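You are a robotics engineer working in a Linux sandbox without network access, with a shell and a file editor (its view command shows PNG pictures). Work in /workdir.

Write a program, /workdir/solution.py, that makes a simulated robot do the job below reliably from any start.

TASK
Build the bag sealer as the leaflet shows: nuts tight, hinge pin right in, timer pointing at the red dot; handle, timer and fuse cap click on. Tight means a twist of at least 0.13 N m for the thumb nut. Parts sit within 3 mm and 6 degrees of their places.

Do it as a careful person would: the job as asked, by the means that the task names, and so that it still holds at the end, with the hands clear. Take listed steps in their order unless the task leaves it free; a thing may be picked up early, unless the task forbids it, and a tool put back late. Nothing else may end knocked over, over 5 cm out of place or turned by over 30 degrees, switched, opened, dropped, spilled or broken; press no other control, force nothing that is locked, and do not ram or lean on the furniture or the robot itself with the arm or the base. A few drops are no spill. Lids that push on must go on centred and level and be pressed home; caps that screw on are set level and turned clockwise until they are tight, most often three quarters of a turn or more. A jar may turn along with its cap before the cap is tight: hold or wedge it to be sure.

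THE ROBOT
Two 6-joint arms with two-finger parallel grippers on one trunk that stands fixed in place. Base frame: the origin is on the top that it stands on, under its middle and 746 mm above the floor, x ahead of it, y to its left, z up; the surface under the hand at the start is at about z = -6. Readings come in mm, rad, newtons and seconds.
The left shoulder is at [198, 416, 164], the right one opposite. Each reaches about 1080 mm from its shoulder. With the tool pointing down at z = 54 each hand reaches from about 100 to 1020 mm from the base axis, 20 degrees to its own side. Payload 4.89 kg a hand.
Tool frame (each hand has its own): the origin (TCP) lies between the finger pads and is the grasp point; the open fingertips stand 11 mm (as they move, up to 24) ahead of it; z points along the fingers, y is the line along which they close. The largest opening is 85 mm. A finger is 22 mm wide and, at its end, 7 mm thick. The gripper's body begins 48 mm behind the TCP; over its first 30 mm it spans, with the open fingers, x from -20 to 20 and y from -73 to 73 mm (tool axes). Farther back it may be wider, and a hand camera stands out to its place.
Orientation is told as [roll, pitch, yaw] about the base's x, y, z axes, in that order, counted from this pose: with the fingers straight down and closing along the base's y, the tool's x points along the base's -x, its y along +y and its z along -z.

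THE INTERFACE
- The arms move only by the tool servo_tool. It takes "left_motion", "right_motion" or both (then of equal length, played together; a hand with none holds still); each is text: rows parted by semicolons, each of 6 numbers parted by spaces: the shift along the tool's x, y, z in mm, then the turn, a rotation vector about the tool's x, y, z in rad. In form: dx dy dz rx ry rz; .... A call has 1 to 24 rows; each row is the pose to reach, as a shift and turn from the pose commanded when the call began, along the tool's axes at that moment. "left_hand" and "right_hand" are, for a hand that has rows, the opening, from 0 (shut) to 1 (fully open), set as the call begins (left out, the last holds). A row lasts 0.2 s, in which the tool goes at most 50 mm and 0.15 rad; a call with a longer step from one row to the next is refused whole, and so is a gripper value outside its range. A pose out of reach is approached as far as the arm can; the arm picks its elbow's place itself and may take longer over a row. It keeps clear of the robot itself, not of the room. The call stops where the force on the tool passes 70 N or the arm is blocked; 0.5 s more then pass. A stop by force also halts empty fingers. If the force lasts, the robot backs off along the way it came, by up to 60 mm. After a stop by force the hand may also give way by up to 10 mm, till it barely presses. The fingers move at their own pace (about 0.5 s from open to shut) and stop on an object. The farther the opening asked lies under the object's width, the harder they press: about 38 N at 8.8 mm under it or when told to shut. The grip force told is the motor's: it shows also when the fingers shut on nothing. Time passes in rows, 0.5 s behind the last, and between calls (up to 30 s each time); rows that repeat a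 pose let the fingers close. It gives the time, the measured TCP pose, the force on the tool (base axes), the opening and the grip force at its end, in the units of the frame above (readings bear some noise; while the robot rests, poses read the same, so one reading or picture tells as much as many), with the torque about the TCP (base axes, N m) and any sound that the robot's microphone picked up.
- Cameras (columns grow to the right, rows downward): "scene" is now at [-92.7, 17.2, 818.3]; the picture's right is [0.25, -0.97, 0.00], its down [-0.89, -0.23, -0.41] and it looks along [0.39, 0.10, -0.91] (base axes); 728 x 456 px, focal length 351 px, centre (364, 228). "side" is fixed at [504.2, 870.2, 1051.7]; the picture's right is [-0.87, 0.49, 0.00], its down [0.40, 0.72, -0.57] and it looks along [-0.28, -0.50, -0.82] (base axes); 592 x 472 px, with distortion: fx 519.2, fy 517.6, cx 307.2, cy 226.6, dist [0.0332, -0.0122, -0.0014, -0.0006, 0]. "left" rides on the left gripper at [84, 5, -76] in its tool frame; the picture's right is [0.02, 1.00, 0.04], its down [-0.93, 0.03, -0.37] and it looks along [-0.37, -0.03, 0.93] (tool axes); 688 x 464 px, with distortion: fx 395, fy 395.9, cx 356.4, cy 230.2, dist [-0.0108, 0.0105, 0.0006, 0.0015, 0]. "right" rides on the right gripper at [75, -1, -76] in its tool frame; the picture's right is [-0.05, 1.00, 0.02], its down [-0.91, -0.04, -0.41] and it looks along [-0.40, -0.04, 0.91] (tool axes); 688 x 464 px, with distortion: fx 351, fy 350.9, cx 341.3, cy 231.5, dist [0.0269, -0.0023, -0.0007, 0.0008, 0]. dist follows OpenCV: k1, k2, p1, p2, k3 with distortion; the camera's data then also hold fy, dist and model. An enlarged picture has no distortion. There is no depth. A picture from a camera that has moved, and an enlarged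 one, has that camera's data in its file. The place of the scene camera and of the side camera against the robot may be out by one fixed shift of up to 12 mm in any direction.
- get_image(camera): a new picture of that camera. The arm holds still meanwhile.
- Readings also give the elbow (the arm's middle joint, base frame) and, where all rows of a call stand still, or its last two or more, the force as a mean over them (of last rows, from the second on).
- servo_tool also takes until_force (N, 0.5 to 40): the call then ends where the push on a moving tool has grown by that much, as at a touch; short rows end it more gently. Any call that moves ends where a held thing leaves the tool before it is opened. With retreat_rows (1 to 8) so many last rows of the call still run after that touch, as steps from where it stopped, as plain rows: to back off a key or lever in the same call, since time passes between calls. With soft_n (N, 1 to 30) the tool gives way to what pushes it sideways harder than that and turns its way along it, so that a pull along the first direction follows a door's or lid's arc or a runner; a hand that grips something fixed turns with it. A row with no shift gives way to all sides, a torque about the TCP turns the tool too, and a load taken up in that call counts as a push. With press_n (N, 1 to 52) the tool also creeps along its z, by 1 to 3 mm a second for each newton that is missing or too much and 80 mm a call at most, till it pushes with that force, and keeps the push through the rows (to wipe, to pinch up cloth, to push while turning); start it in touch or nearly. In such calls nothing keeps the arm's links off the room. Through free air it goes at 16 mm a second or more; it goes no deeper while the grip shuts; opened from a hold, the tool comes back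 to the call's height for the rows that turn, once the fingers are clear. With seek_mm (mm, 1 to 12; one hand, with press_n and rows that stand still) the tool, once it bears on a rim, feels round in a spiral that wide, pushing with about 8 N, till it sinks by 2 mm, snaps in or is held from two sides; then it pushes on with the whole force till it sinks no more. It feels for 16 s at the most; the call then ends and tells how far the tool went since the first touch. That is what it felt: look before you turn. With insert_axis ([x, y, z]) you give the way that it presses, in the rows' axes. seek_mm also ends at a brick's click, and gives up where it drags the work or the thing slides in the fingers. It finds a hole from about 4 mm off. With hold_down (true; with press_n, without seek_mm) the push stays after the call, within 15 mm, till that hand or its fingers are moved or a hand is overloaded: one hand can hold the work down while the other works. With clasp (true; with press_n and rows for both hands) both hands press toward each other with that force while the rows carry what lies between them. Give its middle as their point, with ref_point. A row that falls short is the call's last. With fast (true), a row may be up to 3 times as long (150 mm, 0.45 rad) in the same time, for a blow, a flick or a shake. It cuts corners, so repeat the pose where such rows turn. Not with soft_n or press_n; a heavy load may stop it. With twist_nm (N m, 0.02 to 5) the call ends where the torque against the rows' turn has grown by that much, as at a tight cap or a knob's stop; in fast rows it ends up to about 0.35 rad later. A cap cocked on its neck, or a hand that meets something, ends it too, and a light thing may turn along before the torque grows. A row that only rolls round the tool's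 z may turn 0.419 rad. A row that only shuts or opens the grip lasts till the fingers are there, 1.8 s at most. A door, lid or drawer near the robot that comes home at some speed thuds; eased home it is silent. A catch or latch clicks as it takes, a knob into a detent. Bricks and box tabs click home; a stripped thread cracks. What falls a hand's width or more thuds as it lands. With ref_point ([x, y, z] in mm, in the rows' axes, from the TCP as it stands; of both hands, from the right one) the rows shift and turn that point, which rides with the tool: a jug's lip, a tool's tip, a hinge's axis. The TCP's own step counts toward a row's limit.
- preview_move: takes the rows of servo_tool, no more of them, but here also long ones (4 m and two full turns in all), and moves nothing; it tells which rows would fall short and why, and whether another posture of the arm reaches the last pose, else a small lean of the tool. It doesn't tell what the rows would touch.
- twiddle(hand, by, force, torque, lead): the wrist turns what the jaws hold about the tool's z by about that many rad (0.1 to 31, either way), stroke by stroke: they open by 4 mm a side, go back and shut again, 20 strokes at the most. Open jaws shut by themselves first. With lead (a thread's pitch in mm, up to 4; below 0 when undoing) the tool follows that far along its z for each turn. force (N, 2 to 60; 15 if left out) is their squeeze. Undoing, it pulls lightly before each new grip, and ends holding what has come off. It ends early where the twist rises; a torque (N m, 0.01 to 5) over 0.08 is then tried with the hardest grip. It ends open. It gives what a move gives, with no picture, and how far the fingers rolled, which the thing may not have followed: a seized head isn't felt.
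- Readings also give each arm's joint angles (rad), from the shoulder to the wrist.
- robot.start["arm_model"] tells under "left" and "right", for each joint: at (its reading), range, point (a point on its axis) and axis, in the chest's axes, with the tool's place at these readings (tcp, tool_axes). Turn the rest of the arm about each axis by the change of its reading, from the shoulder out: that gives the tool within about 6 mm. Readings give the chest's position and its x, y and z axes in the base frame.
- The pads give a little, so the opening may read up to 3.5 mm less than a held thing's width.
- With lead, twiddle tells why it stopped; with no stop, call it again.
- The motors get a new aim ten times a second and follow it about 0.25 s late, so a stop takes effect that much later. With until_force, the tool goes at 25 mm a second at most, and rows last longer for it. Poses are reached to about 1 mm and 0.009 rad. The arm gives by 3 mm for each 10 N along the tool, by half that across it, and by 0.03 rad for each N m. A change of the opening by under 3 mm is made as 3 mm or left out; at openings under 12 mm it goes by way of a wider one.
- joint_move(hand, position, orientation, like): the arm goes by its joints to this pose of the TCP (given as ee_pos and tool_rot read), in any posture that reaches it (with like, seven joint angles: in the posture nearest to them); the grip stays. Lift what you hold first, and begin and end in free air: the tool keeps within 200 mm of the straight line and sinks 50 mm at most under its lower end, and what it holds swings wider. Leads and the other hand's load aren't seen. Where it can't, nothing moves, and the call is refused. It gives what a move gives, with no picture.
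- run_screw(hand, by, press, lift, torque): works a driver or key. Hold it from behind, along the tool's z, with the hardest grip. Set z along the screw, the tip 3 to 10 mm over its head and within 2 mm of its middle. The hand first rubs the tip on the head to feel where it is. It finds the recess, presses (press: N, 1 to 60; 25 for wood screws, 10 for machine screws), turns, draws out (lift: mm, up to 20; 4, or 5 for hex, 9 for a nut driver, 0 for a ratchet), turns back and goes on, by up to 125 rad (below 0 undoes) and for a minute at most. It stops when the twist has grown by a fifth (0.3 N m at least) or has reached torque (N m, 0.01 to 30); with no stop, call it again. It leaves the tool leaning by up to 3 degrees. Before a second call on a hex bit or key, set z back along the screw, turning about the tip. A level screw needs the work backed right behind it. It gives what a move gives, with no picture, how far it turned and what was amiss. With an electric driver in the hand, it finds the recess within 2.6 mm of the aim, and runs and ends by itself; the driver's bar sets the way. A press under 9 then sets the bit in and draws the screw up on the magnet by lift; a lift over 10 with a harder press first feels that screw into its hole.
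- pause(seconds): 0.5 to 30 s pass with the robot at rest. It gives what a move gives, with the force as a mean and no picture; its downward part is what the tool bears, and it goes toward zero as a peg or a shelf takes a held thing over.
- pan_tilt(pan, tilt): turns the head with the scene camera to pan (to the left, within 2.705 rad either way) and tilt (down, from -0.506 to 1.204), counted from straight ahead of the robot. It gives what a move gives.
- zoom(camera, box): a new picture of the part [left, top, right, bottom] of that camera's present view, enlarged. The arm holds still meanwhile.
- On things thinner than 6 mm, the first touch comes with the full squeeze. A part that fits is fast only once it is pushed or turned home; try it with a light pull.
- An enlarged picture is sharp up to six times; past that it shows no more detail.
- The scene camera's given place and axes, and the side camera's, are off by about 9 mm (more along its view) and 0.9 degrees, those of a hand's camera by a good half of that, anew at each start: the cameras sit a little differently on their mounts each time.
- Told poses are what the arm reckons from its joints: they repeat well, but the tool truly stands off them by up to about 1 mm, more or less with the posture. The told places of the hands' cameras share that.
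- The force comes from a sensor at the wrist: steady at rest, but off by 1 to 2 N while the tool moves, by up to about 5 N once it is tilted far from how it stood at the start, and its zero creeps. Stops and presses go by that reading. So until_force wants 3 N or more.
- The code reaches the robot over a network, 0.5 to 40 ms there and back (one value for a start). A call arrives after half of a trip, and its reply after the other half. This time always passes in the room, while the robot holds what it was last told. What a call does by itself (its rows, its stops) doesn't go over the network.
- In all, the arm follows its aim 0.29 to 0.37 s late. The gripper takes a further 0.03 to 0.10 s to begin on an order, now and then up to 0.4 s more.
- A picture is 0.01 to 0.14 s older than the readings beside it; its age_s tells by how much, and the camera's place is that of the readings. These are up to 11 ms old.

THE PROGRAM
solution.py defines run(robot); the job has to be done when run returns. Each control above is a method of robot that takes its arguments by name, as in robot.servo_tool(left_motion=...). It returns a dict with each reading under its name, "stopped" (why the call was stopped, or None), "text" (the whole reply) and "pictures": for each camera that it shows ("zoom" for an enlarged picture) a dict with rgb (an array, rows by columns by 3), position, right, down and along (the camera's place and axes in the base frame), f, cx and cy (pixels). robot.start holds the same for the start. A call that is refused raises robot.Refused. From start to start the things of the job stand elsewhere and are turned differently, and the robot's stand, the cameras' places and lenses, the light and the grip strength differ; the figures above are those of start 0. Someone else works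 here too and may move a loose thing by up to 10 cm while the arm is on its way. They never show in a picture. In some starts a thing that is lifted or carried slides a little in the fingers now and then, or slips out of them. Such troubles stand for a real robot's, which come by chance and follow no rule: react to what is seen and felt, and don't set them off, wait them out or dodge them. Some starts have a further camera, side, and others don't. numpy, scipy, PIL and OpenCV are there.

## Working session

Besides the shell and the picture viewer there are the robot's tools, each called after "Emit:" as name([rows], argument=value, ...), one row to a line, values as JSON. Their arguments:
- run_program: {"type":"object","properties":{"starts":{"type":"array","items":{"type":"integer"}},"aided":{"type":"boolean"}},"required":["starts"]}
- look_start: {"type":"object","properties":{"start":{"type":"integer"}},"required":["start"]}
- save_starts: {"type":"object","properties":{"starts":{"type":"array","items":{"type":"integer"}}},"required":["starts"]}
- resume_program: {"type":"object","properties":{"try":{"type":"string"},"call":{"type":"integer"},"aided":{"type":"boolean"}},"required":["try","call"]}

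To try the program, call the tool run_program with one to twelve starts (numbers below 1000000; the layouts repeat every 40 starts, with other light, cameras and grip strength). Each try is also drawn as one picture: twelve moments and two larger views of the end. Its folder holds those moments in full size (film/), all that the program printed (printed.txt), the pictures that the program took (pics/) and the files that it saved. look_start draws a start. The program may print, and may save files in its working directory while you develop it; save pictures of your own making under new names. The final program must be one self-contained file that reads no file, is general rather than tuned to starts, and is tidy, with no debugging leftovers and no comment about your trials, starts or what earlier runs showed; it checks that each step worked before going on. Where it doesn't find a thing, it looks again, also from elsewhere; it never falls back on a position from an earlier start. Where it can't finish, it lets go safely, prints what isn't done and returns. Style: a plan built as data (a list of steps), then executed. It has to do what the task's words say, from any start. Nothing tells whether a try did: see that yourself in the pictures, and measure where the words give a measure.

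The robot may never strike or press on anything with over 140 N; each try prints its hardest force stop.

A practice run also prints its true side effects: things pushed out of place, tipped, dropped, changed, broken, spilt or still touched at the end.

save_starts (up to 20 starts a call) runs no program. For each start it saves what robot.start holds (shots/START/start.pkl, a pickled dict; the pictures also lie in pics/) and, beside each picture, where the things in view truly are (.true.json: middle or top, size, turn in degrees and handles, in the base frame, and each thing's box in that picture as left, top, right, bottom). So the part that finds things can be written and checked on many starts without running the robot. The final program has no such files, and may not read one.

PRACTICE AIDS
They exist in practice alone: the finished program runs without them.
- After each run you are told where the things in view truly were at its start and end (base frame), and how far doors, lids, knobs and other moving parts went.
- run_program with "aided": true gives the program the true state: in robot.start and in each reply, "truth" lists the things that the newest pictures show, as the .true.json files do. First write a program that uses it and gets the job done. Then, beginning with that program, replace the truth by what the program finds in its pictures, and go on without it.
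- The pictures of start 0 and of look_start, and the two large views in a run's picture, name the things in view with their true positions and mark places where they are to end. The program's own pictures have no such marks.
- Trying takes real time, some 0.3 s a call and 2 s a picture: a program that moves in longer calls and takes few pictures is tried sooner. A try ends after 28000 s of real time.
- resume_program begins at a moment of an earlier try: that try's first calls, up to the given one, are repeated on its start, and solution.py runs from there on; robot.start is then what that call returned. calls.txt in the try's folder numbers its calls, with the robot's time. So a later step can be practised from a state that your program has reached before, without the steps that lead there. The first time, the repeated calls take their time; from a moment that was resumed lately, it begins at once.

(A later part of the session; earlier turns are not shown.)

```bash
cd /workdir; cat src/c_views.py
```

```text
# ---------------------------------------------------------------- pictures

def tip_depth(gap):
    """How far the fingertips stand ahead of the TCP at this opening."""
    return 24.3 - 57.0 * (1 - np.sqrt(1 - ((gap / 2 - 5.6) / 57.0) ** 2))


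def finger_shape(gap, margin):
    shape = Shape()
    tip = tip_depth(gap)
    for side in (-1, 1):
        for half, inner, outer, top, low in ((11, 0, 7.5, -40, 0), (8, 6, 14, -40, -17), (20, -3, 32, -75, -38)):
            shape.box((-half - margin, half + margin),
                      (side * (gap / 2 + inner - margin), side * (gap / 2 + outer + margin)),
                      (tip + top, tip + low + margin))
    return shape


def sample(image, pixels):
    """The image's colours at these (column, row) places, in an array of the same layout."""
    flat = pixels.reshape(-1, 2).astype(np.float32)
    count = len(flat)
    grid = np.resize(flat, (count // 512 + 1, 512, 2))
    seen = cv2.remap(image, grid, None, cv2.INTER_LINEAR, borderMode=cv2.BORDER_REPLICATE)
    return seen.reshape(-1, *image.shape[2:])[:count].reshape(*pixels.shape[:-1], *image.shape[2:])


class Lens:
    """A camera's pinhole data and how it truly sits, against where it is told to be."""

    def __init__(self, picture):
        self.focal = np.array([picture["f"], picture.get("fy", picture["f"])], float)
        self.centre = np.array([picture["cx"], picture["cy"]], float)
        self.size = np.array(picture["rgb"].shape[1::-1])
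        self.error = np.eye(4)


def told_pose(picture):
    pose = shift(*picture["position"])
    left, _, right = np.linalg.svd(np.c_[picture["right"], picture["down"], picture["along"]])
    pose[:3, :3] = left @ right
    return pose


class View:
    """One picture, free of distortion, with its camera and the things that block its sight."""

    def __init__(self, picture, lens, blinds=()):
        own = Lens(picture)
        self.focal, self.centre, self.size = own.focal, own.centre - 0.5, own.size
        self.lens, self.told, self.blinds = lens, told_pose(picture), list(blinds)
        self.rgb = np.ascontiguousarray(picture["rgb"])
        if "dist" in picture:
            matrix = np.diag([*self.focal, 1.0])
            matrix[:2, 2] = self.centre
            maps = cv2.initUndistortRectifyMap(matrix, np.array(picture["dist"], float), None, matrix,
                                               tuple(self.size), cv2.CV_32FC1)
            self.rgb = cv2.remap(self.rgb, *maps, cv2.INTER_CUBIC, borderMode=cv2.BORDER_REPLICATE)
        self.blurred = {}

    @property
    def pose(self):
        return self.told @ self.lens.error

    @property
    def eye(self):
        return place_of(self.pose)

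    def tones(self, blur):
        """Logarithmic colours, smoothed over about so many pixels."""
        blur = 0.7 * 2 ** max(0, round(float(np.log2(blur / 0.7))))
        if blur not in self.blurred:
            self.blurred[blur] = cv2.GaussianBlur(self.rgb.astype(np.float32), (0, 0), blur)
        return self.blurred[blur]

    def project(self, points):
        local = apply(inverse(self.pose), points)
        return self.centre + self.focal * local[..., :2] / np.maximum(local[..., 2:], 1.0)

    def inside(self, points, margin=3):
        pixels = self.project(points)
        return ((pixels >= margin) & (pixels <= self.size - 1 - margin)).all(-1)

    def sees(self, points, blinds=()):
        seen = self.inside(points)
        for shape, pose, scale in self.blinds + list(blinds):
            back = inverse(pose)
            seen[seen] = ~hidden(shape.solids, apply(back, self.eye) / scale, apply(back, points[seen]) / scale)
        return seen

    def on_level(self, pixels, z):
        """Where the rays through these pixels meet the height z."""
        flat = (np.asarray(pixels, float) - self.centre) / self.focal
        rays = np.concatenate([flat, np.ones_like(flat[..., :1])], -1) @ self.pose[:3, :3].T
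        return self.eye + rays * (z - self.eye[2]) / rays[..., 2:]

    def grain(self, point):
        """The size of a pixel at this point."""
        return norm(point - self.eye) / self.focal[0]


# ---------------------------------------------------------------- edge fitting

@dataclass
class Marks:
    """For points of a model: the edges that one view shows near them."""
    view: View
    local: np.ndarray       # the points, in the model's frame
    normals: np.ndarray     # for each point and edge: the plane through eye and edge, in camera axes
    strength: np.ndarray    # for each point and edge: 0 to 1
    grain: float


def find_marks(view, shape, pose, scale, reach, spacing, blinds=()):
    eye = view.eye
    local, ways = shape.edges(apply(inverse(pose), eye) / scale, spacing)
    points = apply(pose, local * scale)
    seen = view.sees(points, [(shape, pose, scale), *blinds])
    if seen.sum() < 4:
        return None
    local, points, ways = local[seen], points[seen], ways[seen] @ pose[:3, :3].T
    grain = view.grain(points.mean(0))
    step = max(0.7 * grain, reach / 12)
    offsets = np.arange(-np.ceil(reach / step) - 2, np.ceil(reach / step) + 3) * step
    across = unit(np.cross(points - eye, ways))
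    along = np.array([-1, 0, 1])[:, None, None, None] * min(1.5 * step, 0.6) * ways[:, None]
    lines = points[:, None] + offsets[:, None] * across[:, None]
    colours = sample(view.tones(0.8 * step / grain), view.project(lines + along)).mean(0)
    slope = norm(colours[:, 2:] - colours[:, :-2])
    before, here, after = slope[:, :-2], slope[:, 1:-1], slope[:, 2:]
    contrast = here / (np.sqrt(norm(colours[:, 2:-2]) + 30))
    peaks = np.where((here > before) & (here >= after), contrast, 0.0)
    best = np.argsort(-peaks, 1)[:, :3]
    fine = 0.5 * (before - after) / np.minimum(before - 2 * here + after, -1e-6)
    where = np.take_along_axis(offsets[2:-2] + np.clip(fine, -0.5, 0.5) * step, best, 1)
    peaks = np.take_along_axis(peaks, best, 1)
    strength = peaks ** 3 / (peaks ** 3 + 0.6 ** 3) * np.sqrt(peaks / np.maximum(peaks[:, :1], 1e-6))
    hits = points[:, None] + where[..., None] * across[:, None]
    normals = unit(np.cross(hits - eye, ways[:, None])) @ view.pose[:3, :3]
    return Marks(view, local, normals, strength, grain)


@dataclass
class Fit:
    pose: np.ndarray
    scale: float
    score: float = 0.0      # the share of the model's edges that the pictures show
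    count: int = 0          # the edge points in sight
    doubt: np.ndarray = None


def fit_edges(shape, pose, scale, views, slack, reaches=(4, 2, 1, 0.5), spacing=2.0, blinds=(),
              scale_slack=0.0, lenses=(), axes=np.eye(3)):
    """Move the model till its edges lie on those of the pictures.

    slack is how far it may be expected to shift along and to turn about the given axes (0: not at all).
    The seats of the given lenses are fitted along with it.
    """
    prior = np.r_[slack, scale_slack, np.tile([6, 6, 6, 0.015, 0.015, 0.015], len(lenses))].astype(float)
    free = prior > 0
    moved = np.r_[np.zeros(7), *[np.r_[place_of(lens.error), turn_of(lens.error)] for lens in lenses]]
    fit = Fit(pose, scale, doubt=prior)
    for reach in reaches:
        found = [find_marks(v, shape, fit.pose, fit.scale, max(reach, 1.5 * v.grain(place_of(pose))), spacing, blinds)
                 for v in views]
        found = [marks for marks in found if marks]
        if not found:
            return Fit(pose, scale, doubt=prior)
        for width in (0.7, 0.5, 0.35, 0.25, 0.25):
            rows, misses, weights, support = [], [], [], []
            for marks in found:
                camera = marks.view.pose
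                arms = (marks.local * fit.scale) @ fit.pose[:3, :3].T
                rays = (arms + place_of(fit.pose) - place_of(camera)) @ camera[:3, :3]
                miss = np.einsum("nkj,nj->nk", marks.normals, rays)
                sigma = max(width * reach, 0.6 * marks.grain)
                belief = marks.strength * np.exp(-0.5 * (miss / sigma) ** 2)
                normals = marks.normals @ camera[:3, :3].T
                row = np.zeros((*miss.shape, len(prior)))
                row[..., :3] = normals @ axes
                row[..., 3:6] = np.cross(arms[:, None], normals) @ axes
                row[..., 6] = np.einsum("nkj,nj->nk", normals, arms)
                if marks.view.lens in lenses:
                    at = 7 + 6 * list(lenses).index(marks.view.lens)
                    row[..., at:at + 3] = -marks.normals
                    row[..., at + 3:at + 6] = -np.cross(rays[:, None], marks.normals)
                rows.append(row.reshape(-1, len(prior)))
                misses.append(miss.ravel())
                weights.append((belief / (belief.sum(1, keepdims=True) + 0.15) / (2 * sigma) ** 2).ravel())
                lenient = max(sigma, 0.3)
                support.append((marks.strength * np.exp(-0.5 * (miss / lenient) ** 2)).max(1))
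            rows, misses, weights = np.vstack(rows)[:, free], np.concatenate(misses), np.concatenate(weights)
            spread = np.linalg.inv((rows.T * weights) @ rows + np.diag(prior[free] ** -2.0))
            step = np.zeros(len(prior))
            step[free] = -spread @ ((rows.T * weights) @ misses + moved[free] / prior[free] ** 2)
            moved += step
            fit.pose = shift(*axes @ step[:3]) @ turned_about(fit.pose, place_of(fit.pose), axes @ step[3:6])
            fit.scale *= 1 + step[6]
            for lens, seat in zip(lenses, step[7:].reshape(-1, 6)):
                lens.error = lens.error @ shift(*seat[:3]) @ turn(seat[3:])
        support = np.concatenate(support)
        fit.score, fit.count = float(support.mean()), len(support)
        fit.doubt = np.zeros(len(prior))
        fit.doubt[free] = np.sqrt(np.diag(spread))
    return fit
```

```bash
cd /workdir; cat src/e_arms.py src/f_rig.py
```

```text
# ---------------------------------------------------------------- the arms and the room

ARM_FOOT = np.array([60.0, -420.0, 164.0])      # the right arm's; the left arm is its mirror image
MIRROR = np.diag([1.0, -1.0, 1.0, 1.0])
UPPER_ARM, FOREARM, SIDESTEP, WRIST, HAND = 425.0, 392.0, 134.0, 100.0, 242.0
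JOINT_LOW = np.array([-2.9, -1.2, 0.3, -1.0, 0.35, -2.98])
JOINT_HIGH = np.array([2.9, 1.8, 2.75, 4.5, 2.8, 2.98])
MAST = np.array([(0, 0, 30, 58), (0, 0, 95, 45), (60, 0, 105, 32)]
                + [(20 - 0.25 * z, 0, z, 26) for z in range(130, 700, 35)], float)


def mirrored(hand, pose):
    return pose if hand == "right" else MIRROR @ pose @ MIRROR


def joints_for(hand, pose):
    """The six joint angles, elbow up, that give this tool pose; None where it is out of reach."""
    pose = mirrored(hand, pose)
    ahead = pose[:3, 2]
    wrist = place_of(pose) - HAND * ahead - ARM_FOOT
    if norm(wrist[:2]) < SIDESTEP + 30:
        return None
    swing = np.arctan2(wrist[1], wrist[0]) - np.arcsin(SIDESTEP / norm(wrist[:2]))
    out, side = heading(swing), heading(swing + PI / 2)
    link = unit(np.cross(ahead, side))
    far, high = (wrist - WRIST * link) @ out, (wrist - WRIST * link)[2]
    bend = (far ** 2 + high ** 2 - UPPER_ARM ** 2 - FOREARM ** 2) / (2 * UPPER_ARM * FOREARM)
    elbow = np.arccos(np.clip(bend, -1, 1))
    lift = np.arctan2(far, high) - np.arctan2(FOREARM * np.sin(elbow), UPPER_ARM + FOREARM * bend)
    joints = np.array([swing, lift, elbow, lift + elbow + np.arctan2(link[2], link @ out), np.arccos(ahead @ side),
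                       np.arctan2(-np.cross(ahead, link) @ pose[:3, 0], -link @ pose[:3, 0])])
    return joints if ((joints > JOINT_LOW) & (joints < JOINT_HIGH)).all() else None


def arm_chain(joints):
    """The right arm at these joint angles: its links as (from, to, radius), and its tool pose."""
    swing, lift, bend, nod, tilt, roll = joints
    out, side = heading(swing), heading(swing + PI / 2)
    elbow = ARM_FOOT + UPPER_ARM * (np.sin(lift) * out + np.cos(lift) * EZ)
    knuckle = elbow + FOREARM * (np.sin(lift + bend) * out + np.cos(lift + bend) * EZ)
    link = np.cos(nod - lift - bend) * out + np.sin(nod - lift - bend) * EZ
    wrist = knuckle + SIDESTEP * side + WRIST * link
    ahead = np.cos(tilt) * side + np.sin(tilt) * np.cross(side, link)
    links = [(ARM_FOOT - 140 * EZ, ARM_FOOT + 15 * EZ, 72), (ARM_FOOT, ARM_FOOT + 155 * side, 66),
             (ARM_FOOT + 138 * side, elbow + 138 * side, 50), (elbow + 155 * side, elbow, 68),
             (elbow + 7 * side, knuckle + 7 * side, 44), (knuckle - 12 * side, knuckle + SIDESTEP * side, 48),
             (wrist - 118 * link, wrist, 48), (wrist - 18 * ahead, wrist + 150 * ahead, 46)]
    return links, frame(wrist + HAND * ahead, -np.cos(roll) * link - np.sin(roll) * np.cross(ahead, link), ahead)


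def pose_for(hand, joints):
    return mirrored(hand, arm_chain(joints)[1])


LINK_BALLS = (4, 4, 9, 4, 9, 4, 3, 5)
TRUNK_BALLS = sum(LINK_BALLS[:3])
HAND_BALLS = sum(LINK_BALLS[:6])


def arm_balls(hand, joints, extras):
    """Balls (x, y, z, radius) that cover the arm, and the extras that are given in the tool's frame."""
    links, tool = arm_chain(joints)
    balls = np.vstack([np.linspace([*a, r], [*b, r], n) for (a, b, r), n in zip(links, LINK_BALLS)])
    if hand == "left":
        balls[:, 1] *= -1
    return np.vstack([balls, np.c_[apply(mirrored(hand, tool), extras[:, :3]), extras[:, 3]]])


def ball_gap(these, those):
    return (norm(these[:, None, :3] - those[:, :3]) - these[:, None, 3] - those[:, 3]).min()


def solid_gap(balls, planes, pose):
    local = apply(inverse(pose), balls[:, :3])
    return ((local @ planes[:, :3].T + planes[:, 3]).max(1) - balls[:, 3]).min()


def behind_balls(eye, points, balls):
    """Which points are hidden from the eye by one of the balls."""
    rays, length = unit(points - eye), norm(points - eye)
    gone = np.zeros(points.shape[:-1], bool)
    for ball in balls:
        along = rays @ (ball[:3] - eye)
        gone |= (along > 0) & (along < length + ball[3]) & (norm(ball[:3] - eye) ** 2 - along ** 2 < ball[3] ** 2)
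    return gone


TABLE_DEPTH, TABLE_WIDTH = 800.0, 1400.0
LEAFLET = Shape().outline([(0, -210, 5), (0, 210, 5), (170, 210, 263), (170, -210, 263)])
LEAFLET_STAND = Shape().solid([(x, y, z) for y in (-215, 215) for x, z in ((-4, 0), (170, 268), (195, 268), (195, 0))])


def plan_grid(xs, ys, step, z):
    x, y = np.meshgrid(np.arange(*xs, step), np.arange(*ys, step), indexing="ij")
    return np.stack([x, y, np.full(x.shape, float(z))], -1)


def warmth(colours):
    return np.log((colours[..., 0] + 8) / (colours[..., 2] + 8))


def find_table(view, balls):
    """The table's pose, with its origin in the middle of the edge at the back wall."""
    step = 8.0
    grid = plan_grid((-480, 1120), (-1200, 1200), step, -5)
    seen = (view.inside(grid) & ~behind_balls(view.eye, grid, balls + [0, 0, 0, 12])).astype(np.float32)
    warm = warmth(sample(view.tones(1), view.project(grid))).astype(np.float32)
    middle = (np.abs(grid[..., 0] - 300) < 300) & (np.abs(grid[..., 1]) < 500)
    around = (np.abs(grid[..., 0] - 330) > 560) | (np.abs(grid[..., 1]) > 900)
    divide = np.mean([np.median(warm[(seen > 0) & where]) for where in (middle, around)])
    best = (-np.inf, None)
    for yaw in np.radians(np.arange(-26, 26.5, 1.0)):
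        pose = level((320, 0, -5), yaw)
        local = plan_grid((-640, 640), (-1040, 1040), step, 0)
        cells = (apply(pose, local) - grid[0, 0])[..., 1::-1] / step
        tone, valid = sample(warm, cells), sample(seen, cells)
        size = int(TABLE_DEPTH / step), int(TABLE_WIDTH / step)
        wood = np.clip(tone - divide, -0.15, 0.15) * valid
        score = 0.25 * np.prod(size) * ndimage.uniform_filter(wood, size, mode="constant")
        for axis in (0, 1):
            rise = np.clip(np.roll(tone, -2, axis) - np.roll(tone, 2, axis), -0.5, 0.5)
            rise *= np.roll(valid, -2, axis) * np.roll(valid, 2, axis)
            rise = ndimage.uniform_filter1d(rise, size[1 - axis], 1 - axis, mode="constant") * size[1 - axis]
            score = score + np.roll(rise, size[axis] // 2, axis) - np.roll(rise, -(size[axis] // 2), axis)
        score[(np.abs(local[..., 0]) > 200) | (np.abs(local[..., 1]) > 300)] = 0
        cell = np.unravel_index(score.argmax(), score.shape)
        if score[cell] > best[0]:
            best = score[cell], pose @ shift(*local[cell]) @ shift(TABLE_DEPTH / 2)
    return best[1]


def find_leaflet(view, table):
    """The leaflet's pose, with its origin in the middle of its lower edge: a pale sheet on the wood."""
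    rim = [((x, y, 5 + 1.52 * x), (0, np.sign(y), 0)) for y in (-210, 210) for x in range(0, 60, 4)]
    rim += [((0, y, 5), (-0.6, 0, -0.8)) for y in range(-200, 201, 10)]
    points, outward = np.array(rim, float).transpose(1, 0, 2)
    poses = [table @ level((x, y, 0), yaw) for x in range(-270, -130, 5) for y in range(-200, 201, 8)
             for yaw in np.radians(np.arange(-7.5, 8, 1.5))]
    pairs = np.array([[apply(pose, points + side * outward) for side in (-5, 7)] for pose in poses])
    pale = np.log(sample(view.tones(0.7), view.project(pairs))[..., 2] + 8)
    return poses[int(np.clip(pale[:, 0] - pale[:, 1], -0.3, 0.8).sum(1).argmax())]
# ---------------------------------------------------------------- moving and looking

FULL_GAP = 85.0
ROW_SHIFT, ROW_TURN, ROWS_PER_CALL = 44.0, 0.14, 24
PARKING = [np.array([swing, lift, bend, lift + bend, PI / 2, 0.0])
           for swing in (-2.3, -1.8, -1.4, -1.0, -0.7, -0.45, -0.2, 0.05, 0.3, 0.6)
           for lift, bend in ((0.0, 1.75), (-0.3, 1.95), (-0.25, 1.6), (0.25, 1.5))]


def between(start, goal, share):
    step = inverse(start) @ goal
    return start @ shift(*share * place_of(step)) @ turn(share * turn_of(step))


def straight(start, goal, stride=ROW_SHIFT, swing=ROW_TURN):
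    step = inverse(start) @ goal
    count = int(max(norm(place_of(step)) / stride, norm(turn_of(step)) / swing)) + 1
    return [between(start, goal, (i + 1) / count) for i in range(count)]


def raised(pose, height):
    return shift(z=height) @ pose


class Rig:
    """The robot: its readings, its cameras, and moves that keep clear of the room."""

    def __init__(self, robot):
        self.robot, self.now = robot, robot.start
        pictures = robot.start["pictures"]
        self.lenses = {name: Lens(pictures[name]) for name in ("scene", *HANDS)}
        self.mounts = {hand: inverse(self.pose(hand)) @ told_pose(pictures[hand]) for hand in HANDS}
        self.loads = {hand: np.zeros((0, 4)) for hand in HANDS}
        self.clutter = np.array([[0.0, 0.0, 0.0, 1.0]])
        self.scene = View(pictures["scene"], self.lenses["scene"])
        self.table = find_table(self.scene, self.own_balls())
        self.leaflet = find_leaflet(self.scene, self.table)

    # readings

    def call(self, control, **arguments):
        reply = getattr(self.robot, control)(**arguments)
        if "left_ee_pos" in reply:
            self.now = reply
        return reply

    def pose(self, hand):
        roll, pitch, yaw = self.now[hand + "_tool_rot"]
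        return tool_pose(self.now[hand + "_ee_pos"], yaw, pitch, roll)

    def joints(self, hand):
        return np.delete(self.now[hand + "_joint angles"], 2)

    def gap(self, hand):
        return self.now[hand + "_finger_gap"]

    def force(self, hand):
        return np.array(self.now[hand + "_contact_force"])

    def torque(self, hand):
        return np.array(self.now[hand + "_ft_torque"])

    # pictures

    def mount(self, hand):
        return self.mounts[hand] @ self.lenses[hand].error

    def aimed(self, hand, point, distance, yaw, pitch=0.0):
        """The tool pose from which the hand's camera looks straight at the point."""
        pose = tool_pose((0, 0, 0), yaw, pitch)
        return shift(*point - apply(pose @ self.mount(hand), (0, 0, distance))) @ pose

    def pixels(self, hand, pose, points):
        lens = self.lenses[hand]
        local = apply(inverse(pose @ self.mount(hand)), points)
        return lens.centre + lens.focal * local[:, :2] / np.maximum(local[:, 2:], 1.0)

    def look(self, hand, points=None, border=6.0):
        """A picture by the hand's camera, enlarged to the given points and a border round them."""
        lens = self.lenses[hand]
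        blinds = [(finger_shape(self.gap(hand), 0.8), self.pose(hand), 1.0)]
        if points is None:
            return View(self.call("get_image", camera=hand)["pictures"][hand], lens, blinds)
        points = (np.reshape(points, (-1, 1, 3)) + border * np.vstack([np.eye(3), -np.eye(3)])).reshape(-1, 3)
        pixels = np.clip(self.pixels(hand, self.pose(hand), points), 0, lens.size)
        half = lens.size * np.clip((np.ptp(pixels, axis=0) / lens.size).max(), 1 / 6, 1) / 2
        middle = np.clip((pixels.min(0) + pixels.max(0)) / 2, half, lens.size - half)
        box = [int(round(v)) for v in (*(middle - half), *(middle + half))]
        return View(self.call("zoom", camera=hand, box=box)["pictures"]["zoom"], lens, blinds)

    # clearance

    def balls(self, hand, joints=None, load=None):
        eye = place_of(self.mounts[hand])
        extras = [(0, side * y, z, r) for side in (-1, 1) for y, z, r in ((18, 6, 18), (30, -22, 24), (46, -60, 28))]
        extras += [(*eye + (7, 0, -16), 28), (55, 0, -118, 22)]
        extras = np.vstack([extras, self.loads[hand] if load is None else load])
        return arm_balls(hand, self.joints(hand) if joints is None else joints, extras)

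    def own_balls(self):
        return np.vstack([MAST] + [self.balls(hand) for hand in HANDS])

    def room_gap(self, balls):
        """How clear one arm is of the walls, the leaflet, the mast and itself."""
        moving = balls[sum(LINK_BALLS[:2]) + 2:]
        local = apply(inverse(self.table), moving[:, :3])
        walls = np.minimum(-local[:, 0], local[:, 1] + TABLE_WIDTH / 2) - moving[:, 3]
        return min(walls.min() - 15, solid_gap(moving, LEAFLET_STAND.solids[0], self.leaflet),
                   ball_gap(moving, MAST), ball_gap(balls[HAND_BALLS:], balls[:TRUNK_BALLS]))

    def ease(self, hand, poses, load=None):
        """The least clearance of the arm in these poses, wherever the other arm may be put."""
        foot = np.array([[*ARM_FOOT[:2] * (1, 1 if hand == "left" else -1), z, 72] for z in (20, 100, 180)])
        least, last = 80.0, None
        for pose in poses:
            joints = joints_for(hand, pose)
            if joints is None or (last is not None and abs(joints[5] - last[5]) > PI):
                return -100.0
            balls, last = self.balls(hand, joints, load), joints
            least = min(least, self.room_gap(balls), ball_gap(balls, foot))
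        return least

    def route(self, hand, goal, avoid=None):
        """The clearest of a few ways to the goal: its clearance, its poses and the balls that it sweeps."""
        start, best = self.pose(hand), (-np.inf, None, None)
        for height, detour in itertools.product((0, 130, 180, 240, 330), (0.0, 0.3, -0.3)):
            ends = [raised(pose, max(0.0, self.table[2, 3] + height - pose[2, 3])) for pose in (start, goal)]
            first, last = (joints_for(hand, pose) for pose in ends)
            if last is None or (first is None and height > 0):
                continue
            first = self.joints(hand) if first is None else first
            fold = detour * np.array([0, -1, 1, 0, 0, 0])
            count = int(max(np.abs(last - first).max() / 0.13, 8 * abs(detour))) + 1
            knots = [ends[0]] + [pose_for(hand, first + (last - first) * share + fold * np.sin(PI * share))
                                 for share in np.arange(1, count) / count] + [ends[1], goal]
            poses = [pose for a, b in zip([start] + knots, knots) if not np.allclose(a, b) for pose in straight(a, b)]
            joints = [joints_for(hand, pose) for pose in poses or [goal]]
            if any(q is None for q in joints[2:]):
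                continue
            swept = [self.balls(hand, q) for q in joints if q is not None]
            low = [ball_gap(balls, self.clutter) for balls in [self.balls(hand)] + swept]
            gaps = [self.room_gap(balls) for balls in [self.balls(hand)] + swept]
            crossing = [gap for gap, pose in zip(low[1:], poses)
                        if min(norm((place_of(pose) - place_of(end))[:2]) for end in ends) > 3]
            clear = min(min(gaps) - min(20, gaps[0] - 3, gaps[-1] - 3), min(crossing, default=99) - 12)
            if avoid is not None:
                clear = min(clear, ball_gap(np.vstack(swept), avoid) - min(20, ball_gap(self.balls(hand), avoid) - 3))
            if clear > best[0]:
                best = clear, poses or [goal], np.vstack(swept)
            if clear >= 0:
                break
        return best

    def make_way(self, hand, needed):
        """Put this arm where it is clear of the balls that the other one needs."""
        present = ball_gap(self.balls(hand), needed)
        if present > 30:
            return
        options = []
        for joints in PARKING:
            joints = np.r_[joints[:5], np.clip(self.joints(hand)[5], -2.8, 2.8)]
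            balls = self.balls(hand, joints)
            if self.room_gap(balls) > 20 and ball_gap(balls, needed) > present + 3:
                effort = 15 * np.abs(joints - self.joints(hand)).max()
                options.append((min(ball_gap(balls, needed), 110) - effort, pose_for(hand, joints)))
        for _, pose in sorted(options, key=lambda option: -option[0])[:6]:
            clear, poses, _ = self.route(hand, pose, self.balls(OTHER[hand]))
            if clear >= 0:
                self.follow(hand, poses)
                return

    # moves

    def send(self, hand, poses, gap=None, **options):
        """One call that leads the tool through these poses."""
        back = inverse(self.pose(hand))
        rows = [np.r_[place_of(back @ pose), turn_of(back @ pose)] for pose in poses]
        options[hand + "_motion"] = "; ".join(" ".join(f"{v:.5f}" for v in row) for row in rows)
        if gap is not None:
            options[hand + "_hand"] = float(np.clip(gap / FULL_GAP, 0, 1))
        return self.call("servo_tool", **options)

    def follow(self, hand, poses, gap=None, settle=0):
        """Lead the tool through free air along these poses."""
        poses = list(poses) + [poses[-1]] * settle
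        while poses:
            rows = (straight(self.pose(hand), poses[0], 49, 0.148) + poses[1:])
            reply = self.send(hand, rows[:ROWS_PER_CALL], gap)
            if reply["stopped"]:
                raise Trouble(f"the {hand} arm was stopped on its way: {reply['stopped']}")
            if norm(place_of(rows[:ROWS_PER_CALL][-1]) - place_of(self.pose(hand))) > 8:
                raise Trouble(f"the {hand} arm fell short of its way")
            poses = rows[ROWS_PER_CALL:]

    def travel(self, hand, goal, gap=None, then=(), settle=1):
        """Go to the goal by a clear way, with the other arm out of it and of the poses that are to follow."""
        clear, poses, swept = self.route(hand, goal)
        if clear < -12:
            raise Trouble(f"the {hand} arm has no clear way")
        later = [self.balls(hand, q) for q in (joints_for(hand, pose) for pose in then) if q is not None]
        self.make_way(OTHER[hand], np.vstack([swept, *later]))
        self.follow(hand, poses, gap, settle)

    def move(self, hand, goal, gap=None, stride=ROW_SHIFT, settle=0):
        self.follow(hand, straight(self.pose(hand), goal, stride), gap, settle)

    def grip(self, hand, gap, rows=2):
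        self.send(hand, [self.pose(hand)] * rows, gap)
        return self.gap(hand)
```

```bash
cd /workdir; cat dev/env.py dev/meas.py dev/dbg.py dev/mk.sh dev/x_gather.py
```

```text
import glob,json,pickle,os,sys,time
for _f in sorted(glob.glob('/workdir/src/[a-y]_*.py')):
    exec(compile(open(_f).read(),_f,'exec'))
from mont import mont
from truth import truth
np.set_printoptions(precision=2,suppress=True,linewidth=170)
def loadpic(f):
    d=json.load(open(f[:-4]+'.json')); d['rgb']=cv2.imread(f)[...,::-1].copy()
    for k in ('position','right','down','along'): d[k]=np.array(d[k])
    return d
def draw(view,items,k=1.0,spacing=1.0,crop=None):
    im=cv2.resize(view.rgb[...,::-1],None,fx=k,fy=k,interpolation=cv2.INTER_CUBIC)
    allp=[]
    for n,(shape,pose,scale) in enumerate(items):
        loc,_=shape.edges(apply(inverse(pose),view.eye)/scale,spacing)
        P=apply(pose,loc*scale); allp.append(view.project(P)); P=P[view.sees(P,items)]
        for u,v in (view.project(P)+0.5)*k-0.5: cv2.circle(im,(int(u*16),int(v*16)),10,[(0,255,0),(255,0,255),(0,255,255)][n%3],-1,cv2.LINE_AA,4)
    return im
from env import *
def dimfit(maker,par,items,free,reaches=(1,0.6,0.4,0.3),spacing=1.0,verbose=True,sig=1.0):
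    """items: list of dict(views,pose,scale,slack,lenses,blinds). alternate pose & dimension fits (joint in pose)"""
    par=dict(par)
    for reach in reaches:
        shape=maker(par); J=[];E=[];W=[]
        nI=len(items); 
        for ii,it in enumerate(items):
            f=fit_edges(shape,it['pose'],it['scale'],it['views'],it['slack'],(reach,),spacing,it.get('blinds',()),it.get('ss',0),it.get('lenses',()))
            it['pose'],it['scale'],it['score']=f.pose,f.scale,f.score
            alts=[maker({**par,k:par[k]+1e-4}) for k in free]
            for v in it['views']:
                m=find_marks(v,shape,f.pose,f.scale,max(reach,1.5*v.grain(place_of(f.pose))),spacing,it.get('blinds',()))
                if not m: continue
                eye=apply(inverse(f.pose),v.eye)/f.scale
                L,_=shape.edges(eye,spacing); seen=v.sees(apply(f.pose,L*f.scale),[(shape,f.pose,f.scale),*it.get('blinds',())])
                N=m.normals@v.pose[:3,:3].T; X=apply(f.pose,m.local*f.scale)
                miss=np.einsum('nkj,nj->nk',N,X-v.eye); s=max(0.4*reach,0.6*m.grain)
                b=m.strength*np.exp(-.5*(miss/s)**2); w=b/(b.sum(1,keepdims=True)+.15)/(2*s)**2
                cols=[]
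                for a in alts:
                    L2=a.edges(eye,spacing)[0]
                    d=((L2-L)/1e-4)[seen] if L2.shape==L.shape else 0*L[seen]
                    d[norm(d)>10]=0
                    cols.append(np.einsum('nkj,nj->nk',N,d@f.pose[:3,:3].T*f.scale).ravel())
                P=np.zeros((miss.size,6*nI)); P[:,6*ii:6*ii+3]=N.reshape(-1,3); P[:,6*ii+3:6*ii+6]=np.cross((X-place_of(f.pose))[:,None],N).reshape(-1,3)
                J.append(np.c_[np.array(cols).T,P]);E.append(miss.ravel());W.append(w.ravel())
        J=np.vstack(J);E=np.concatenate(E);W=np.concatenate(W)
        pr=np.r_[np.full(len(free),sig),*[np.maximum(it['slack'],1e-6) for it in items]]
        C=np.linalg.inv((J.T*W)@J+np.diag(pr**-2.)); st=-C@((J.T*W)@E)
        for k,d in zip(free,st): par[k]+=d
        for it,s in zip(items,st[len(free):].reshape(-1,6)): it['pose']=shift(*s[:3])@turned_about(it['pose'],place_of(it['pose']),s[3:])
    if verbose: print(', '.join(f'{k}={par[k]:.2f}'+(f'(±{s:.2f})' if s>0.06 else '') for k,s in zip(free,np.sqrt(np.diag(C)))),'| scores',np.array([it['score'] for it in items]))
    return par
def body(p):
    s=Shape(); g=type('o',(),p); top=58; cx=-24; cy=20
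    s.box((g.x0,g.x1),(g.y0,g.y1),(0,top))
    s.rectangle((cx-g.chl,cx+g.chl),(cy-g.chw,cy+g.chw),top)
    for i in (-1,1):
        s.lathe(cx+i*110,cy,[(g.br,top),(g.br,g.bz)]).lathe(cx+i*110,cy,[(g.pr,g.bz),(g.pr,g.pz1),(g.pr2,g.pz)])
        for j in (-1,1): s.lathe(cx+i*g.sx,cy+j*g.sy,[(g.sr,top),(g.sr,g.sz1),(g.sr2,g.sz)])
        s.prism((g.hx0,g.hx1),[(cy+i*y,z) for y,z in ((g.hi,top),(g.ho,top),(g.ho,g.hz),(g.hf,g.hz),(g.hi,g.hz1))])
        s.ring((g.px,cy+i*g.ho,g.pzz),g.phr,EY)
    s.box((g.hx0,g.rx),(cy-g.hi,cy+g.hi),(top,g.rz)).box((g.wx,g.hx1),(cy-g.hi,cy+g.hi),(top,g.wz))
    s.lathe(g.tx,g.ty,[(g.tr,top),(g.tr,g.tz1),(g.tr2,g.tz)]).ring((g.dx,g.ty,g.dz),g.dr)
    s.lathe(g.lx,g.ly,[(g.lr,top),(g.lr,g.lz1),(g.lr2,g.lz)])
    s.lathe(g.fx,g.fy,[(g.fr,top),(g.fr,g.fz1),(g.fr2,g.fz)]).ring((g.fx,g.fy,g.fz),g.fh)
    return s
BP=dict(x0=-150.01,x1=150.02,y0=-62.01,y1=62.03,chl=102.4,chw=8.7,br=6.5,bz=63.01,pr=2,pz1=68.6,pr2=1.2,pz=69.6,sx=70.2,sy=25,sr=2.8,sz1=73.01,sr2=1.6,sz=74.7,hx0=105.3,hx1=145,hi=11,ho=16.7,hf=14,hz=103.1,hz1=97.6,px=125.3,pzz=87.6,phr=3.5,rx=119,rz=76,wx=140,wz=92.1,tx=-24,ty=-39.4,tr=3,tz1=69,tr2=2.2,tz=70,dx=-44,dz=58.4,dr=3.5,lx=31.3,ly=-44.2,lr=5,lz1=61,lr2=2.8,lz=63,fx=-127.3,fy=-44.2,fr=7.5,fz1=74,fr2=6.5,fz=75,fh=4.5)
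if __name__=='__main__':
    P='/workdir/runs/004_start8/pics/'
    lens=Lens(loadpic(P+'000_left.png'))
    V=[View(loadpic(P+f'{n:03d}_zoom.png'),lens) for n in (5,6,7,10,11,12,16,17,18)]
    t=time.time()
    f=fit_edges(body(BP),level([353,-52,-1],np.radians(168)),0.99,V,[20,20,20,0,0,.2],(12,8,5,3,2,1),3,scale_slack=.05,lenses=[lens])
    print(time.time()-t,f.score,f.scale,place_of(f.pose),np.degrees(yaw_of(f.pose)),place_of(lens.error),np.degrees(turn_of(lens.error)),f.doubt)
    it=dict(views=V,pose=f.pose,scale=f.scale,slack=[5,5,5,0.01,0.01,.1],lenses=[lens],ss=.02)
    p=dimfit(body,BP,[it],list(BP),(1.5,1,0.7,0.5,0.4))
    print(it['scale'],place_of(it['pose']),np.degrees(turn_of(it['pose'])),place_of(lens.error),np.degrees(turn_of(lens.error)))
    mont([draw(v,[(body(p),it['pose'],it['scale'])]) for v in V],'/tmp/m.png',3,0.95)

# ---- DEV ONLY
import pickle as _pickle, time as _time
_META=[]; _RIG=[None]; TAG=['']; _N=[0]
np.set_printoptions(precision=2,suppress=True,linewidth=170)
_call0=Rig.call
def _call(self,control,**a):
    _RIG[0]=self; r=_call0(self,control,**a); _N[0]+=1
    if r.get('truth'): self.truth=r['truth']
    if control in('get_image','zoom'):
        h=a['camera']
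        _META.append(dict(tag=TAG[0],cam=h,call=_N[0],now={k:v for k,v in self.now.items() if k not in('pictures','text','arm_model','truth')},truth=r.get('truth'),error=self.lenses[h].error.copy() if h in self.lenses else None))
    else:
        hs=[h for h in HANDS if h+'_motion' in a or a.get('hand')==h]
        extra=[l for l in r['text'].split('\n') if not l.startswith(('left_','right_','time_s','chest','head','stops so far')) and 'joints allow' not in l]
        print(f"   #{_N[0]} t={r.get('time_s')} {control}",{k:(round(v,3) if isinstance(v,float) else v) for k,v in a.items() if 'motion' not in k},*[f"{h[0]} n={a.get(h+'_motion','').count(';')+1} p={r[h+'_ee_pos']} r={r[h+'_tool_rot']} F={r[h+'_contact_force']} T={r[h+'_ft_torque']} gap={r[h+'_finger_gap']}/{r[h+'_grip_force']}" for h in hs],' | '.join(extra))
    return r
Rig.call=_call
def _dump(**k):
    _pickle.dump(dict(meta=_META,**k),open('meta.pkl','wb'))
#!/bin/bash
# usage: mk.sh tailfile   (dev build)
cd /workdir; (for f in src/[a-y]_*.py; do cat $f; echo; echo; done; cat dev/dbg.py; for f in "$@"; do cat dev/$f; done) > solution.py; python3 -m py_compile solution.py
def run(robot):
    rig=Rig(robot)
    T={}
    for t in robot.start['truth']: T.setdefault(t['name'],[]).append(t)
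    def visit(hands,X,specs,zooms,tag):
        for dist,yaw,pitch in specs:
            ok=[(rig.ease(h,[rig.aimed(h,X,dist,yaw+d,pitch)])-20*abs(d),h,yaw+d) for h in hands for d in (0,.3,-.3,.6,-.6)]
            e,h,y=max(ok)
            if e<15: print('skip',tag,e); continue
            try: rig.travel(h,rig.aimed(h,X,dist,y,pitch),settle=2)
            except Trouble as ex: print(ex); continue
            TAG[0]=tag+':full'; rig.look(h)
            for n,P,b in zooms:
                px=rig.pixels(h,rig.pose(h),np.reshape(P,(-1,3))).mean(0)
                if (px>0).all() and (px<[688,464]).all(): TAG[0]=n; rig.look(h,P,b)
    try:
        B=T['sealer body'][0]; s=B['size'][0]/300; a=np.radians(B['yaw']); P=level([*B['centre'][:2],B['foot_top_z'][0]],a)
        rig.clutter=np.array([[*apply(P,(x,y,60)),45] for x in range(-120,121,40) for y in(-25,25)])
        for h in HANDS:
            rig.travel(h,tool_pose([450,300 if h=='left' else -300,200],0),settle=2)
            for g in (85,60,40,20,8,0,85):
                rig.grip(h,g,4); TAG[0]='finger'
                rig.look(h)
                for sd in (-1,1): rig.look(h,np.array([apply(rig.pose(h),(0,sd*(g/2+3),tip_depth(g)-12))]),16)
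        Z=[('body',apply(P,np.array(p)*s),b) for p,b in (((-115,5,65),50),((-10,-25,60),45),((70,20,65),40),((125,20,85),35))]
        for h in HANDS:
            visit([h],apply(P,(60,0,60)),[(230,a+PI/2,0),(220,a,-.35),(230,a-PI/2,-.5)],Z,'body')
            visit([h],apply(P,(-60,0,60)),[(330,a-PI/2,0.35),(200,a+PI,0)],Z,'body')
        def ends(n,b):
            out=[]
            for t in T[n]:
                d=heading(np.radians(t['yaw']))*(t['size'][0]/2-b*.55)
                out+=[(n,t['centre']+d,b),(n,t['centre']-d,b),(n,np.array(t['centre']),b)]
            return out
        Z=ends('heating strip',20)+ends('clamp strip',28)[:3]+[(n,np.array(T[n][0]['centre']),24) for n in ('ceramic fuse','hinge pin','thumb nut','fuse cap','timer knob','arm handle') if n in T]
        X=np.array(T['clamp strip'][0]['centre'])+[20,30,0]
        visit(HANDS,X,[(300,-PI/2,0.3),(300,-PI/2,-.6),(300,PI/2,-.6),(340,-0.3,-.3)],Z,'small')
        for n in ('hinge pin','fuse cap','arm handle','timer knob'):
            X=np.array(T[n][0]['centre']); visit(HANDS,X,[(230,-PI/2,-.55),(230,0,-.5),(230,PI/2,-.55),(230,PI,-.4)],[(n,X,24)],'one')
        Z=ends('insulating bar',22)+ends('non-stick cover',40)+ends('pressure arm',35)
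        X=np.array(T['non-stick cover'][0]['centre'])
        visit(HANDS,X,[(330,PI/2,0.3),(300,-PI/2,-.65),(300,PI/2,-.5),(330,0,-.4),(330,PI,-.4)],Z,'long')
    finally: _dump(truth=robot.start['truth'])
```

```bash
cd /workdir; ls runs/006_start9 runs/006_start9/pics | head -60; python3 - <<'E'
import pickle,collections
for s in (9,1,6,18):
    m=pickle.load(open(f'runs/006_start{s}/meta.pkl','rb'))
    print(s,len(m['meta']),collections.Counter((x['tag'],x['cam']) for x in m['meta']))
for t in m['truth']: print(t)
E
cat dev/mont.py dev/truth.py
```

```text
runs/006_start9:
calls.txt
film
film.png
meta.pkl
pics
printed.txt
solution.py

runs/006_start9/pics:
000_left.json
000_left.png
000_right.json
000_right.png
000_scene.json
000_scene.png
000_side.json
000_side.png
003_left.json
003_left.png
004_zoom.json
004_zoom.png
006_zoom.json
006_zoom.png
008_left.json
008_left.png
009_zoom.json
009_zoom.png
010_zoom.json
010_zoom.png
012_left.json
012_left.png
013_zoom.json
013_zoom.png
014_zoom.json
014_zoom.png
017_left.json
017_left.png
018_zoom.json
018_zoom.png
019_zoom.json
019_zoom.png
021_left.json
021_left.png
022_zoom.json
022_zoom.png
023_zoom.json
023_zoom.png
025_left.json
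025_left.png
026_zoom.json
026_zoom.png
027_zoom.json
027_zoom.png
030_left.json
030_left.png
031_zoom.json
031_zoom.png
032_zoom.json
032_zoom.png
9 208 Counter({('finger', 'left'): 21, ('finger', 'right'): 21, ('body', 'left'): 17, ('body', 'right'): 17, ('insulating bar', 'right'): 12, ('non-stick cover', 'right'): 12, ('pressure arm', 'right'): 12, ('heating strip', 'right'): 9, ('clamp strip', 'right'): 9, ('one:full', 'left'): 8, ('one:full', 'right'): 7, ('body:full', 'left'): 5, ('body:full', 'right'): 5, ('fuse cap', 'right'): 5, ('timer knob', 'right'): 5, ('arm handle', 'right'): 5, ('hinge pin', 'right'): 4, ('hinge pin', 'left'): 4, ('long:full', 'right'): 4, ('small:full', 'right'): 3, ('ceramic fuse', 'right'): 3, ('thumb nut', 'right'): 3, ('heating strip', 'left'): 3, ('clamp strip', 'left'): 3, ('fuse cap', 'left'): 3, ('arm handle', 'left'): 3, ('timer knob', 'left'): 2, ('small:full', 'left'): 1, ('ceramic fuse', 'left'): 1, ('thumb nut', 'left'): 1})
1 217 Counter({('finger', 'left'): 21, ('finger', 'right'): 21, ('body', 'left'): 17, ('body', 'right'): 17, ('one:full', 'left'): 9, ('insulating bar', 'right'): 9, ('non-stick cover', 'right'): 9, ('pressure arm', 'right'): 9, ('heating strip', 'right'): 6, ('clamp strip', 'right'): 6, ('heating strip', 'left'): 6, ('clamp strip', 'left'): 6, ('one:full', 'right'): 6, ('insulating bar', 'left'): 6, ('non-stick cover', 'left'): 6, ('pressure arm', 'left'): 6, ('body:full', 'left'): 5, ('body:full', 'right'): 5, ('timer knob', 'left'): 5, ('hinge pin', 'right'): 4, ('hinge pin', 'left'): 4, ('fuse cap', 'left'): 4, ('arm handle', 'left'): 4, ('fuse cap', 'right'): 3, ('timer knob', 'right'): 3, ('arm handle', 'right'): 3, ('long:full', 'right'): 3, ('small:full', 'right'): 2, ('ceramic fuse', 'right'): 2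, ('thumb nut', 'right'): 2, ('small:full', 'left'): 2, ('ceramic fuse', 'left'): 2, ('thumb nut', 'left'): 2, ('long:full', 'left'): 2})
6 200 Counter({('finger', 'left'): 21, ('finger', 'right'): 21, ('body', 'right'): 17, ('body', 'left'): 16, ('insulating bar', 'right'): 12, ('non-stick cover', 'right'): 12, ('pressure arm', 'right'): 12, ('heating strip', 'right'): 9, ('clamp strip', 'right'): 9, ('one:full', 'right'): 9, ('hinge pin', 'right'): 6, ('body:full', 'left'): 5, ('body:full', 'right'): 5, ('arm handle', 'right'): 5, ('fuse cap', 'right'): 4, ('timer knob', 'right'): 4, ('one:full', 'left'): 4, ('long:full', 'right'): 4, ('small:full', 'right'): 3, ('ceramic fuse', 'right'): 3, ('thumb nut', 'right'): 3, ('heating strip', 'left'): 3, ('clamp strip', 'left'): 3, ('hinge pin', 'left'): 2, ('fuse cap', 'left'): 2, ('timer knob', 'left'): 2, ('small:full', 'left'): 1, ('ceramic fuse', 'left'): 1, ('thumb nut', 'left'): 1, ('arm handle', 'left'): 1})
18 211 Counter({('finger', 'left'): 21, ('finger', 'right'): 21, ('body', 'left'): 17, ('body', 'right'): 17, ('insulating bar', 'right'): 15, ('non-stick cover', 'right'): 15, ('pressure arm', 'right'): 14, ('heating strip', 'right'): 9, ('clamp strip', 'right'): 9, ('one:full', 'right'): 9, ('timer knob', 'right'): 6, ('body:full', 'left'): 5, ('body:full', 'right'): 5, ('hinge pin', 'right'): 5, ('fuse cap', 'right'): 5, ('arm handle', 'right'): 5, ('one:full', 'left'): 5, ('long:full', 'right'): 5, ('small:full', 'right'): 3, ('thumb nut', 'right'): 3, ('heating strip', 'left'): 3, ('clamp strip', 'left'): 3, ('hinge pin', 'left'): 3, ('fuse cap', 'left'): 2, ('timer knob', 'left'): 2, ('arm handle', 'left'): 2, ('small:full', 'left'): 1, ('thumb nut', 'left'): 1})
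{'name': 'sealer body', 'centre': [316.0, -8.0, 49.0], 'size': [288.0, 119.0, 99.0], 'yaw': 178.0, 'tilt': 0, 'foot_top_z': [0.0, 99.0]}
{'name': 'insulating bar', 'centre': [419.0, -302.0, 22.0], 'size': [192.0, 13.0, 12.0], 'yaw': -173.0, 'tilt': 0, 'foot_top_z': [16.0, 28.0]}
{'name': 'heating strip', 'centre': [331.0, 115.0, 18.0], 'size': [225.0, 13.0, 5.0], 'yaw': -169.0, 'tilt': 0, 'foot_top_z': [16.0, 21.0]}
{'name': 'non-stick cover', 'centre': [417.0, -390.0, 18.0], 'size': [188.0, 63.0, 8.0], 'yaw': 6.0, 'tilt': 0, 'foot_top_z': [14.0, 22.0]}
{'name': 'clamp strip', 'centre': [321.0, 204.0, 19.0], 'size': [183.0, 13.0, 6.0], 'yaw': 17.0, 'tilt': 0, 'foot_top_z': [16.0, 22.0]}
{'name': 'clamp strip', 'centre': [328.0, 156.0, 19.0], 'size': [183.0, 13.0, 6.0], 'yaw': 7.0, 'tilt': 0, 'foot_top_z': [16.0, 22.0]}
{'name': 'pressure arm', 'centre': [437.0, -546.0, 9.0], 'size': [270.0, 19.0, 42.0], 'yaw': -169.0, 'tilt': 90, 'foot_top_z': [0.0, 19.0]}
{'name': 'hinge pin', 'centre': [442.0, 253.0, 15.0], 'size': [13.0, 13.0, 50.0], 'yaw': -82.0, 'tilt': 90, 'foot_top_z': [8.0, 22.0]}
{'name': 'thumb nut', 'centre': [217.0, 162.0, 14.0], 'size': [17.0, 17.0, 12.0], 'yaw': 140.0, 'tilt': 0, 'foot_top_z': [8.0, 20.0]}
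{'name': 'thumb nut', 'centre': [197.0, 286.0, 14.0], 'size': [17.0, 17.0, 12.0], 'yaw': 152.0, 'tilt': 0, 'foot_top_z': [8.0, 20.0]}
{'name': 'thumb nut', 'centre': [310.0, 308.0, 14.0], 'size': [17.0, 17.0, 12.0], 'yaw': 17.0, 'tilt': 0, 'foot_top_z': [8.0, 20.0]}
{'name': 'thumb nut', 'centre': [246.0, 305.0, 14.0], 'size': [17.0, 17.0, 12.0], 'yaw': 1.0, 'tilt': 0, 'foot_top_z': [8.0, 20.0]}
{'name': 'fuse cap', 'centre': [229.0, 330.0, 11.0], 'size': [20.0, 20.0, 23.0], 'yaw': 96.0, 'tilt': 0, 'foot_top_z': [0.0, 23.0]}
{'name': 'timer knob', 'centre': [278.0, 320.0, 17.0], 'size': [25.0, 25.0, 17.0], 'yaw': -100.0, 'tilt': 0, 'foot_top_z': [8.0, 26.0]}
{'name': 'arm handle', 'centre': [473.0, 214.0, 24.0], 'size': [35.0, 35.0, 31.0], 'yaw': 19.0, 'tilt': 0, 'foot_top_z': [8.0, 39.0]}
{'name': 'leaflet', 'centre': [643.0, -4.0, 132.0], 'size': [420.0, 193.0, 265.0], 'yaw': -82.0, 'tilt': 0, 'foot_top_z': [0.0, 265.0]}
import sys,cv2,numpy as np
def mont(files,out,cols=3,scale=1.0,label=True):
    ims=[]
    for f in files:
        im=cv2.imread(f) if isinstance(f,str) else f
        im=cv2.resize(im,None,fx=scale,fy=scale,interpolation=cv2.INTER_AREA if scale<1 else cv2.INTER_CUBIC)
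        if label and isinstance(f,str): cv2.putText(im,f[-34:],(3,14),0,0.45,(0,255,255),1)
        ims.append(im)
    h=max(i.shape[0] for i in ims);w=max(i.shape[1] for i in ims)
    rows=(len(ims)+cols-1)//cols
    M=np.zeros((rows*h,cols*w,3),np.uint8)
    for k,i in enumerate(ims): M[k//cols*h:k//cols*h+i.shape[0],k%cols*w:k%cols*w+i.shape[1]]=i
    cv2.imwrite(out,M)
if __name__=='__main__':
    mont(sys.argv[4:],sys.argv[1],int(sys.argv[2]),float(sys.argv[3]))
import json,glob,pickle,numpy as np
def truth(s):
    T={}
    for f in glob.glob(f'/workdir/shots/{s}/pics/*.true.json'):
        for t in json.load(open(f))['things']:
            T[(t['name'],tuple(t['centre']) if 'centre' in t else 0)]=t
    return list(T.values())
if __name__=='__main__':
    from collections import defaultdict
    D=defaultdict(list)
    for s in range(40):
        for t in truth(s): D[t['name']].append((s,t))
    for n,l in D.items():
        c=np.array([t['centre'] for s,t in l]); z=np.array([t['size'] for s,t in l]); 
        print(n,len(l),'c',c.min(0),c.max(0),'size',z.min(0),z.max(0),'tilt',sorted(set(t['tilt'] for s,t in l)), set(k for s,t in l for k in t)-{'name','centre','size','yaw','tilt','foot_top_z','box'})
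    for s,t in D['sealer body']:
        d=pickle.load(open(f'shots/{s}/start.pkl','rb'))
        print(s,t['centre'],t['size'],t['yaw'],t['foot_top_z'],d['left_ee_pos'],d['right_ee_pos'],[round(d['pictures'][k]['f']) for k in ('scene','left','right')],d['pictures']['left']['rgb'].shape[:2], d['chest position'])
```

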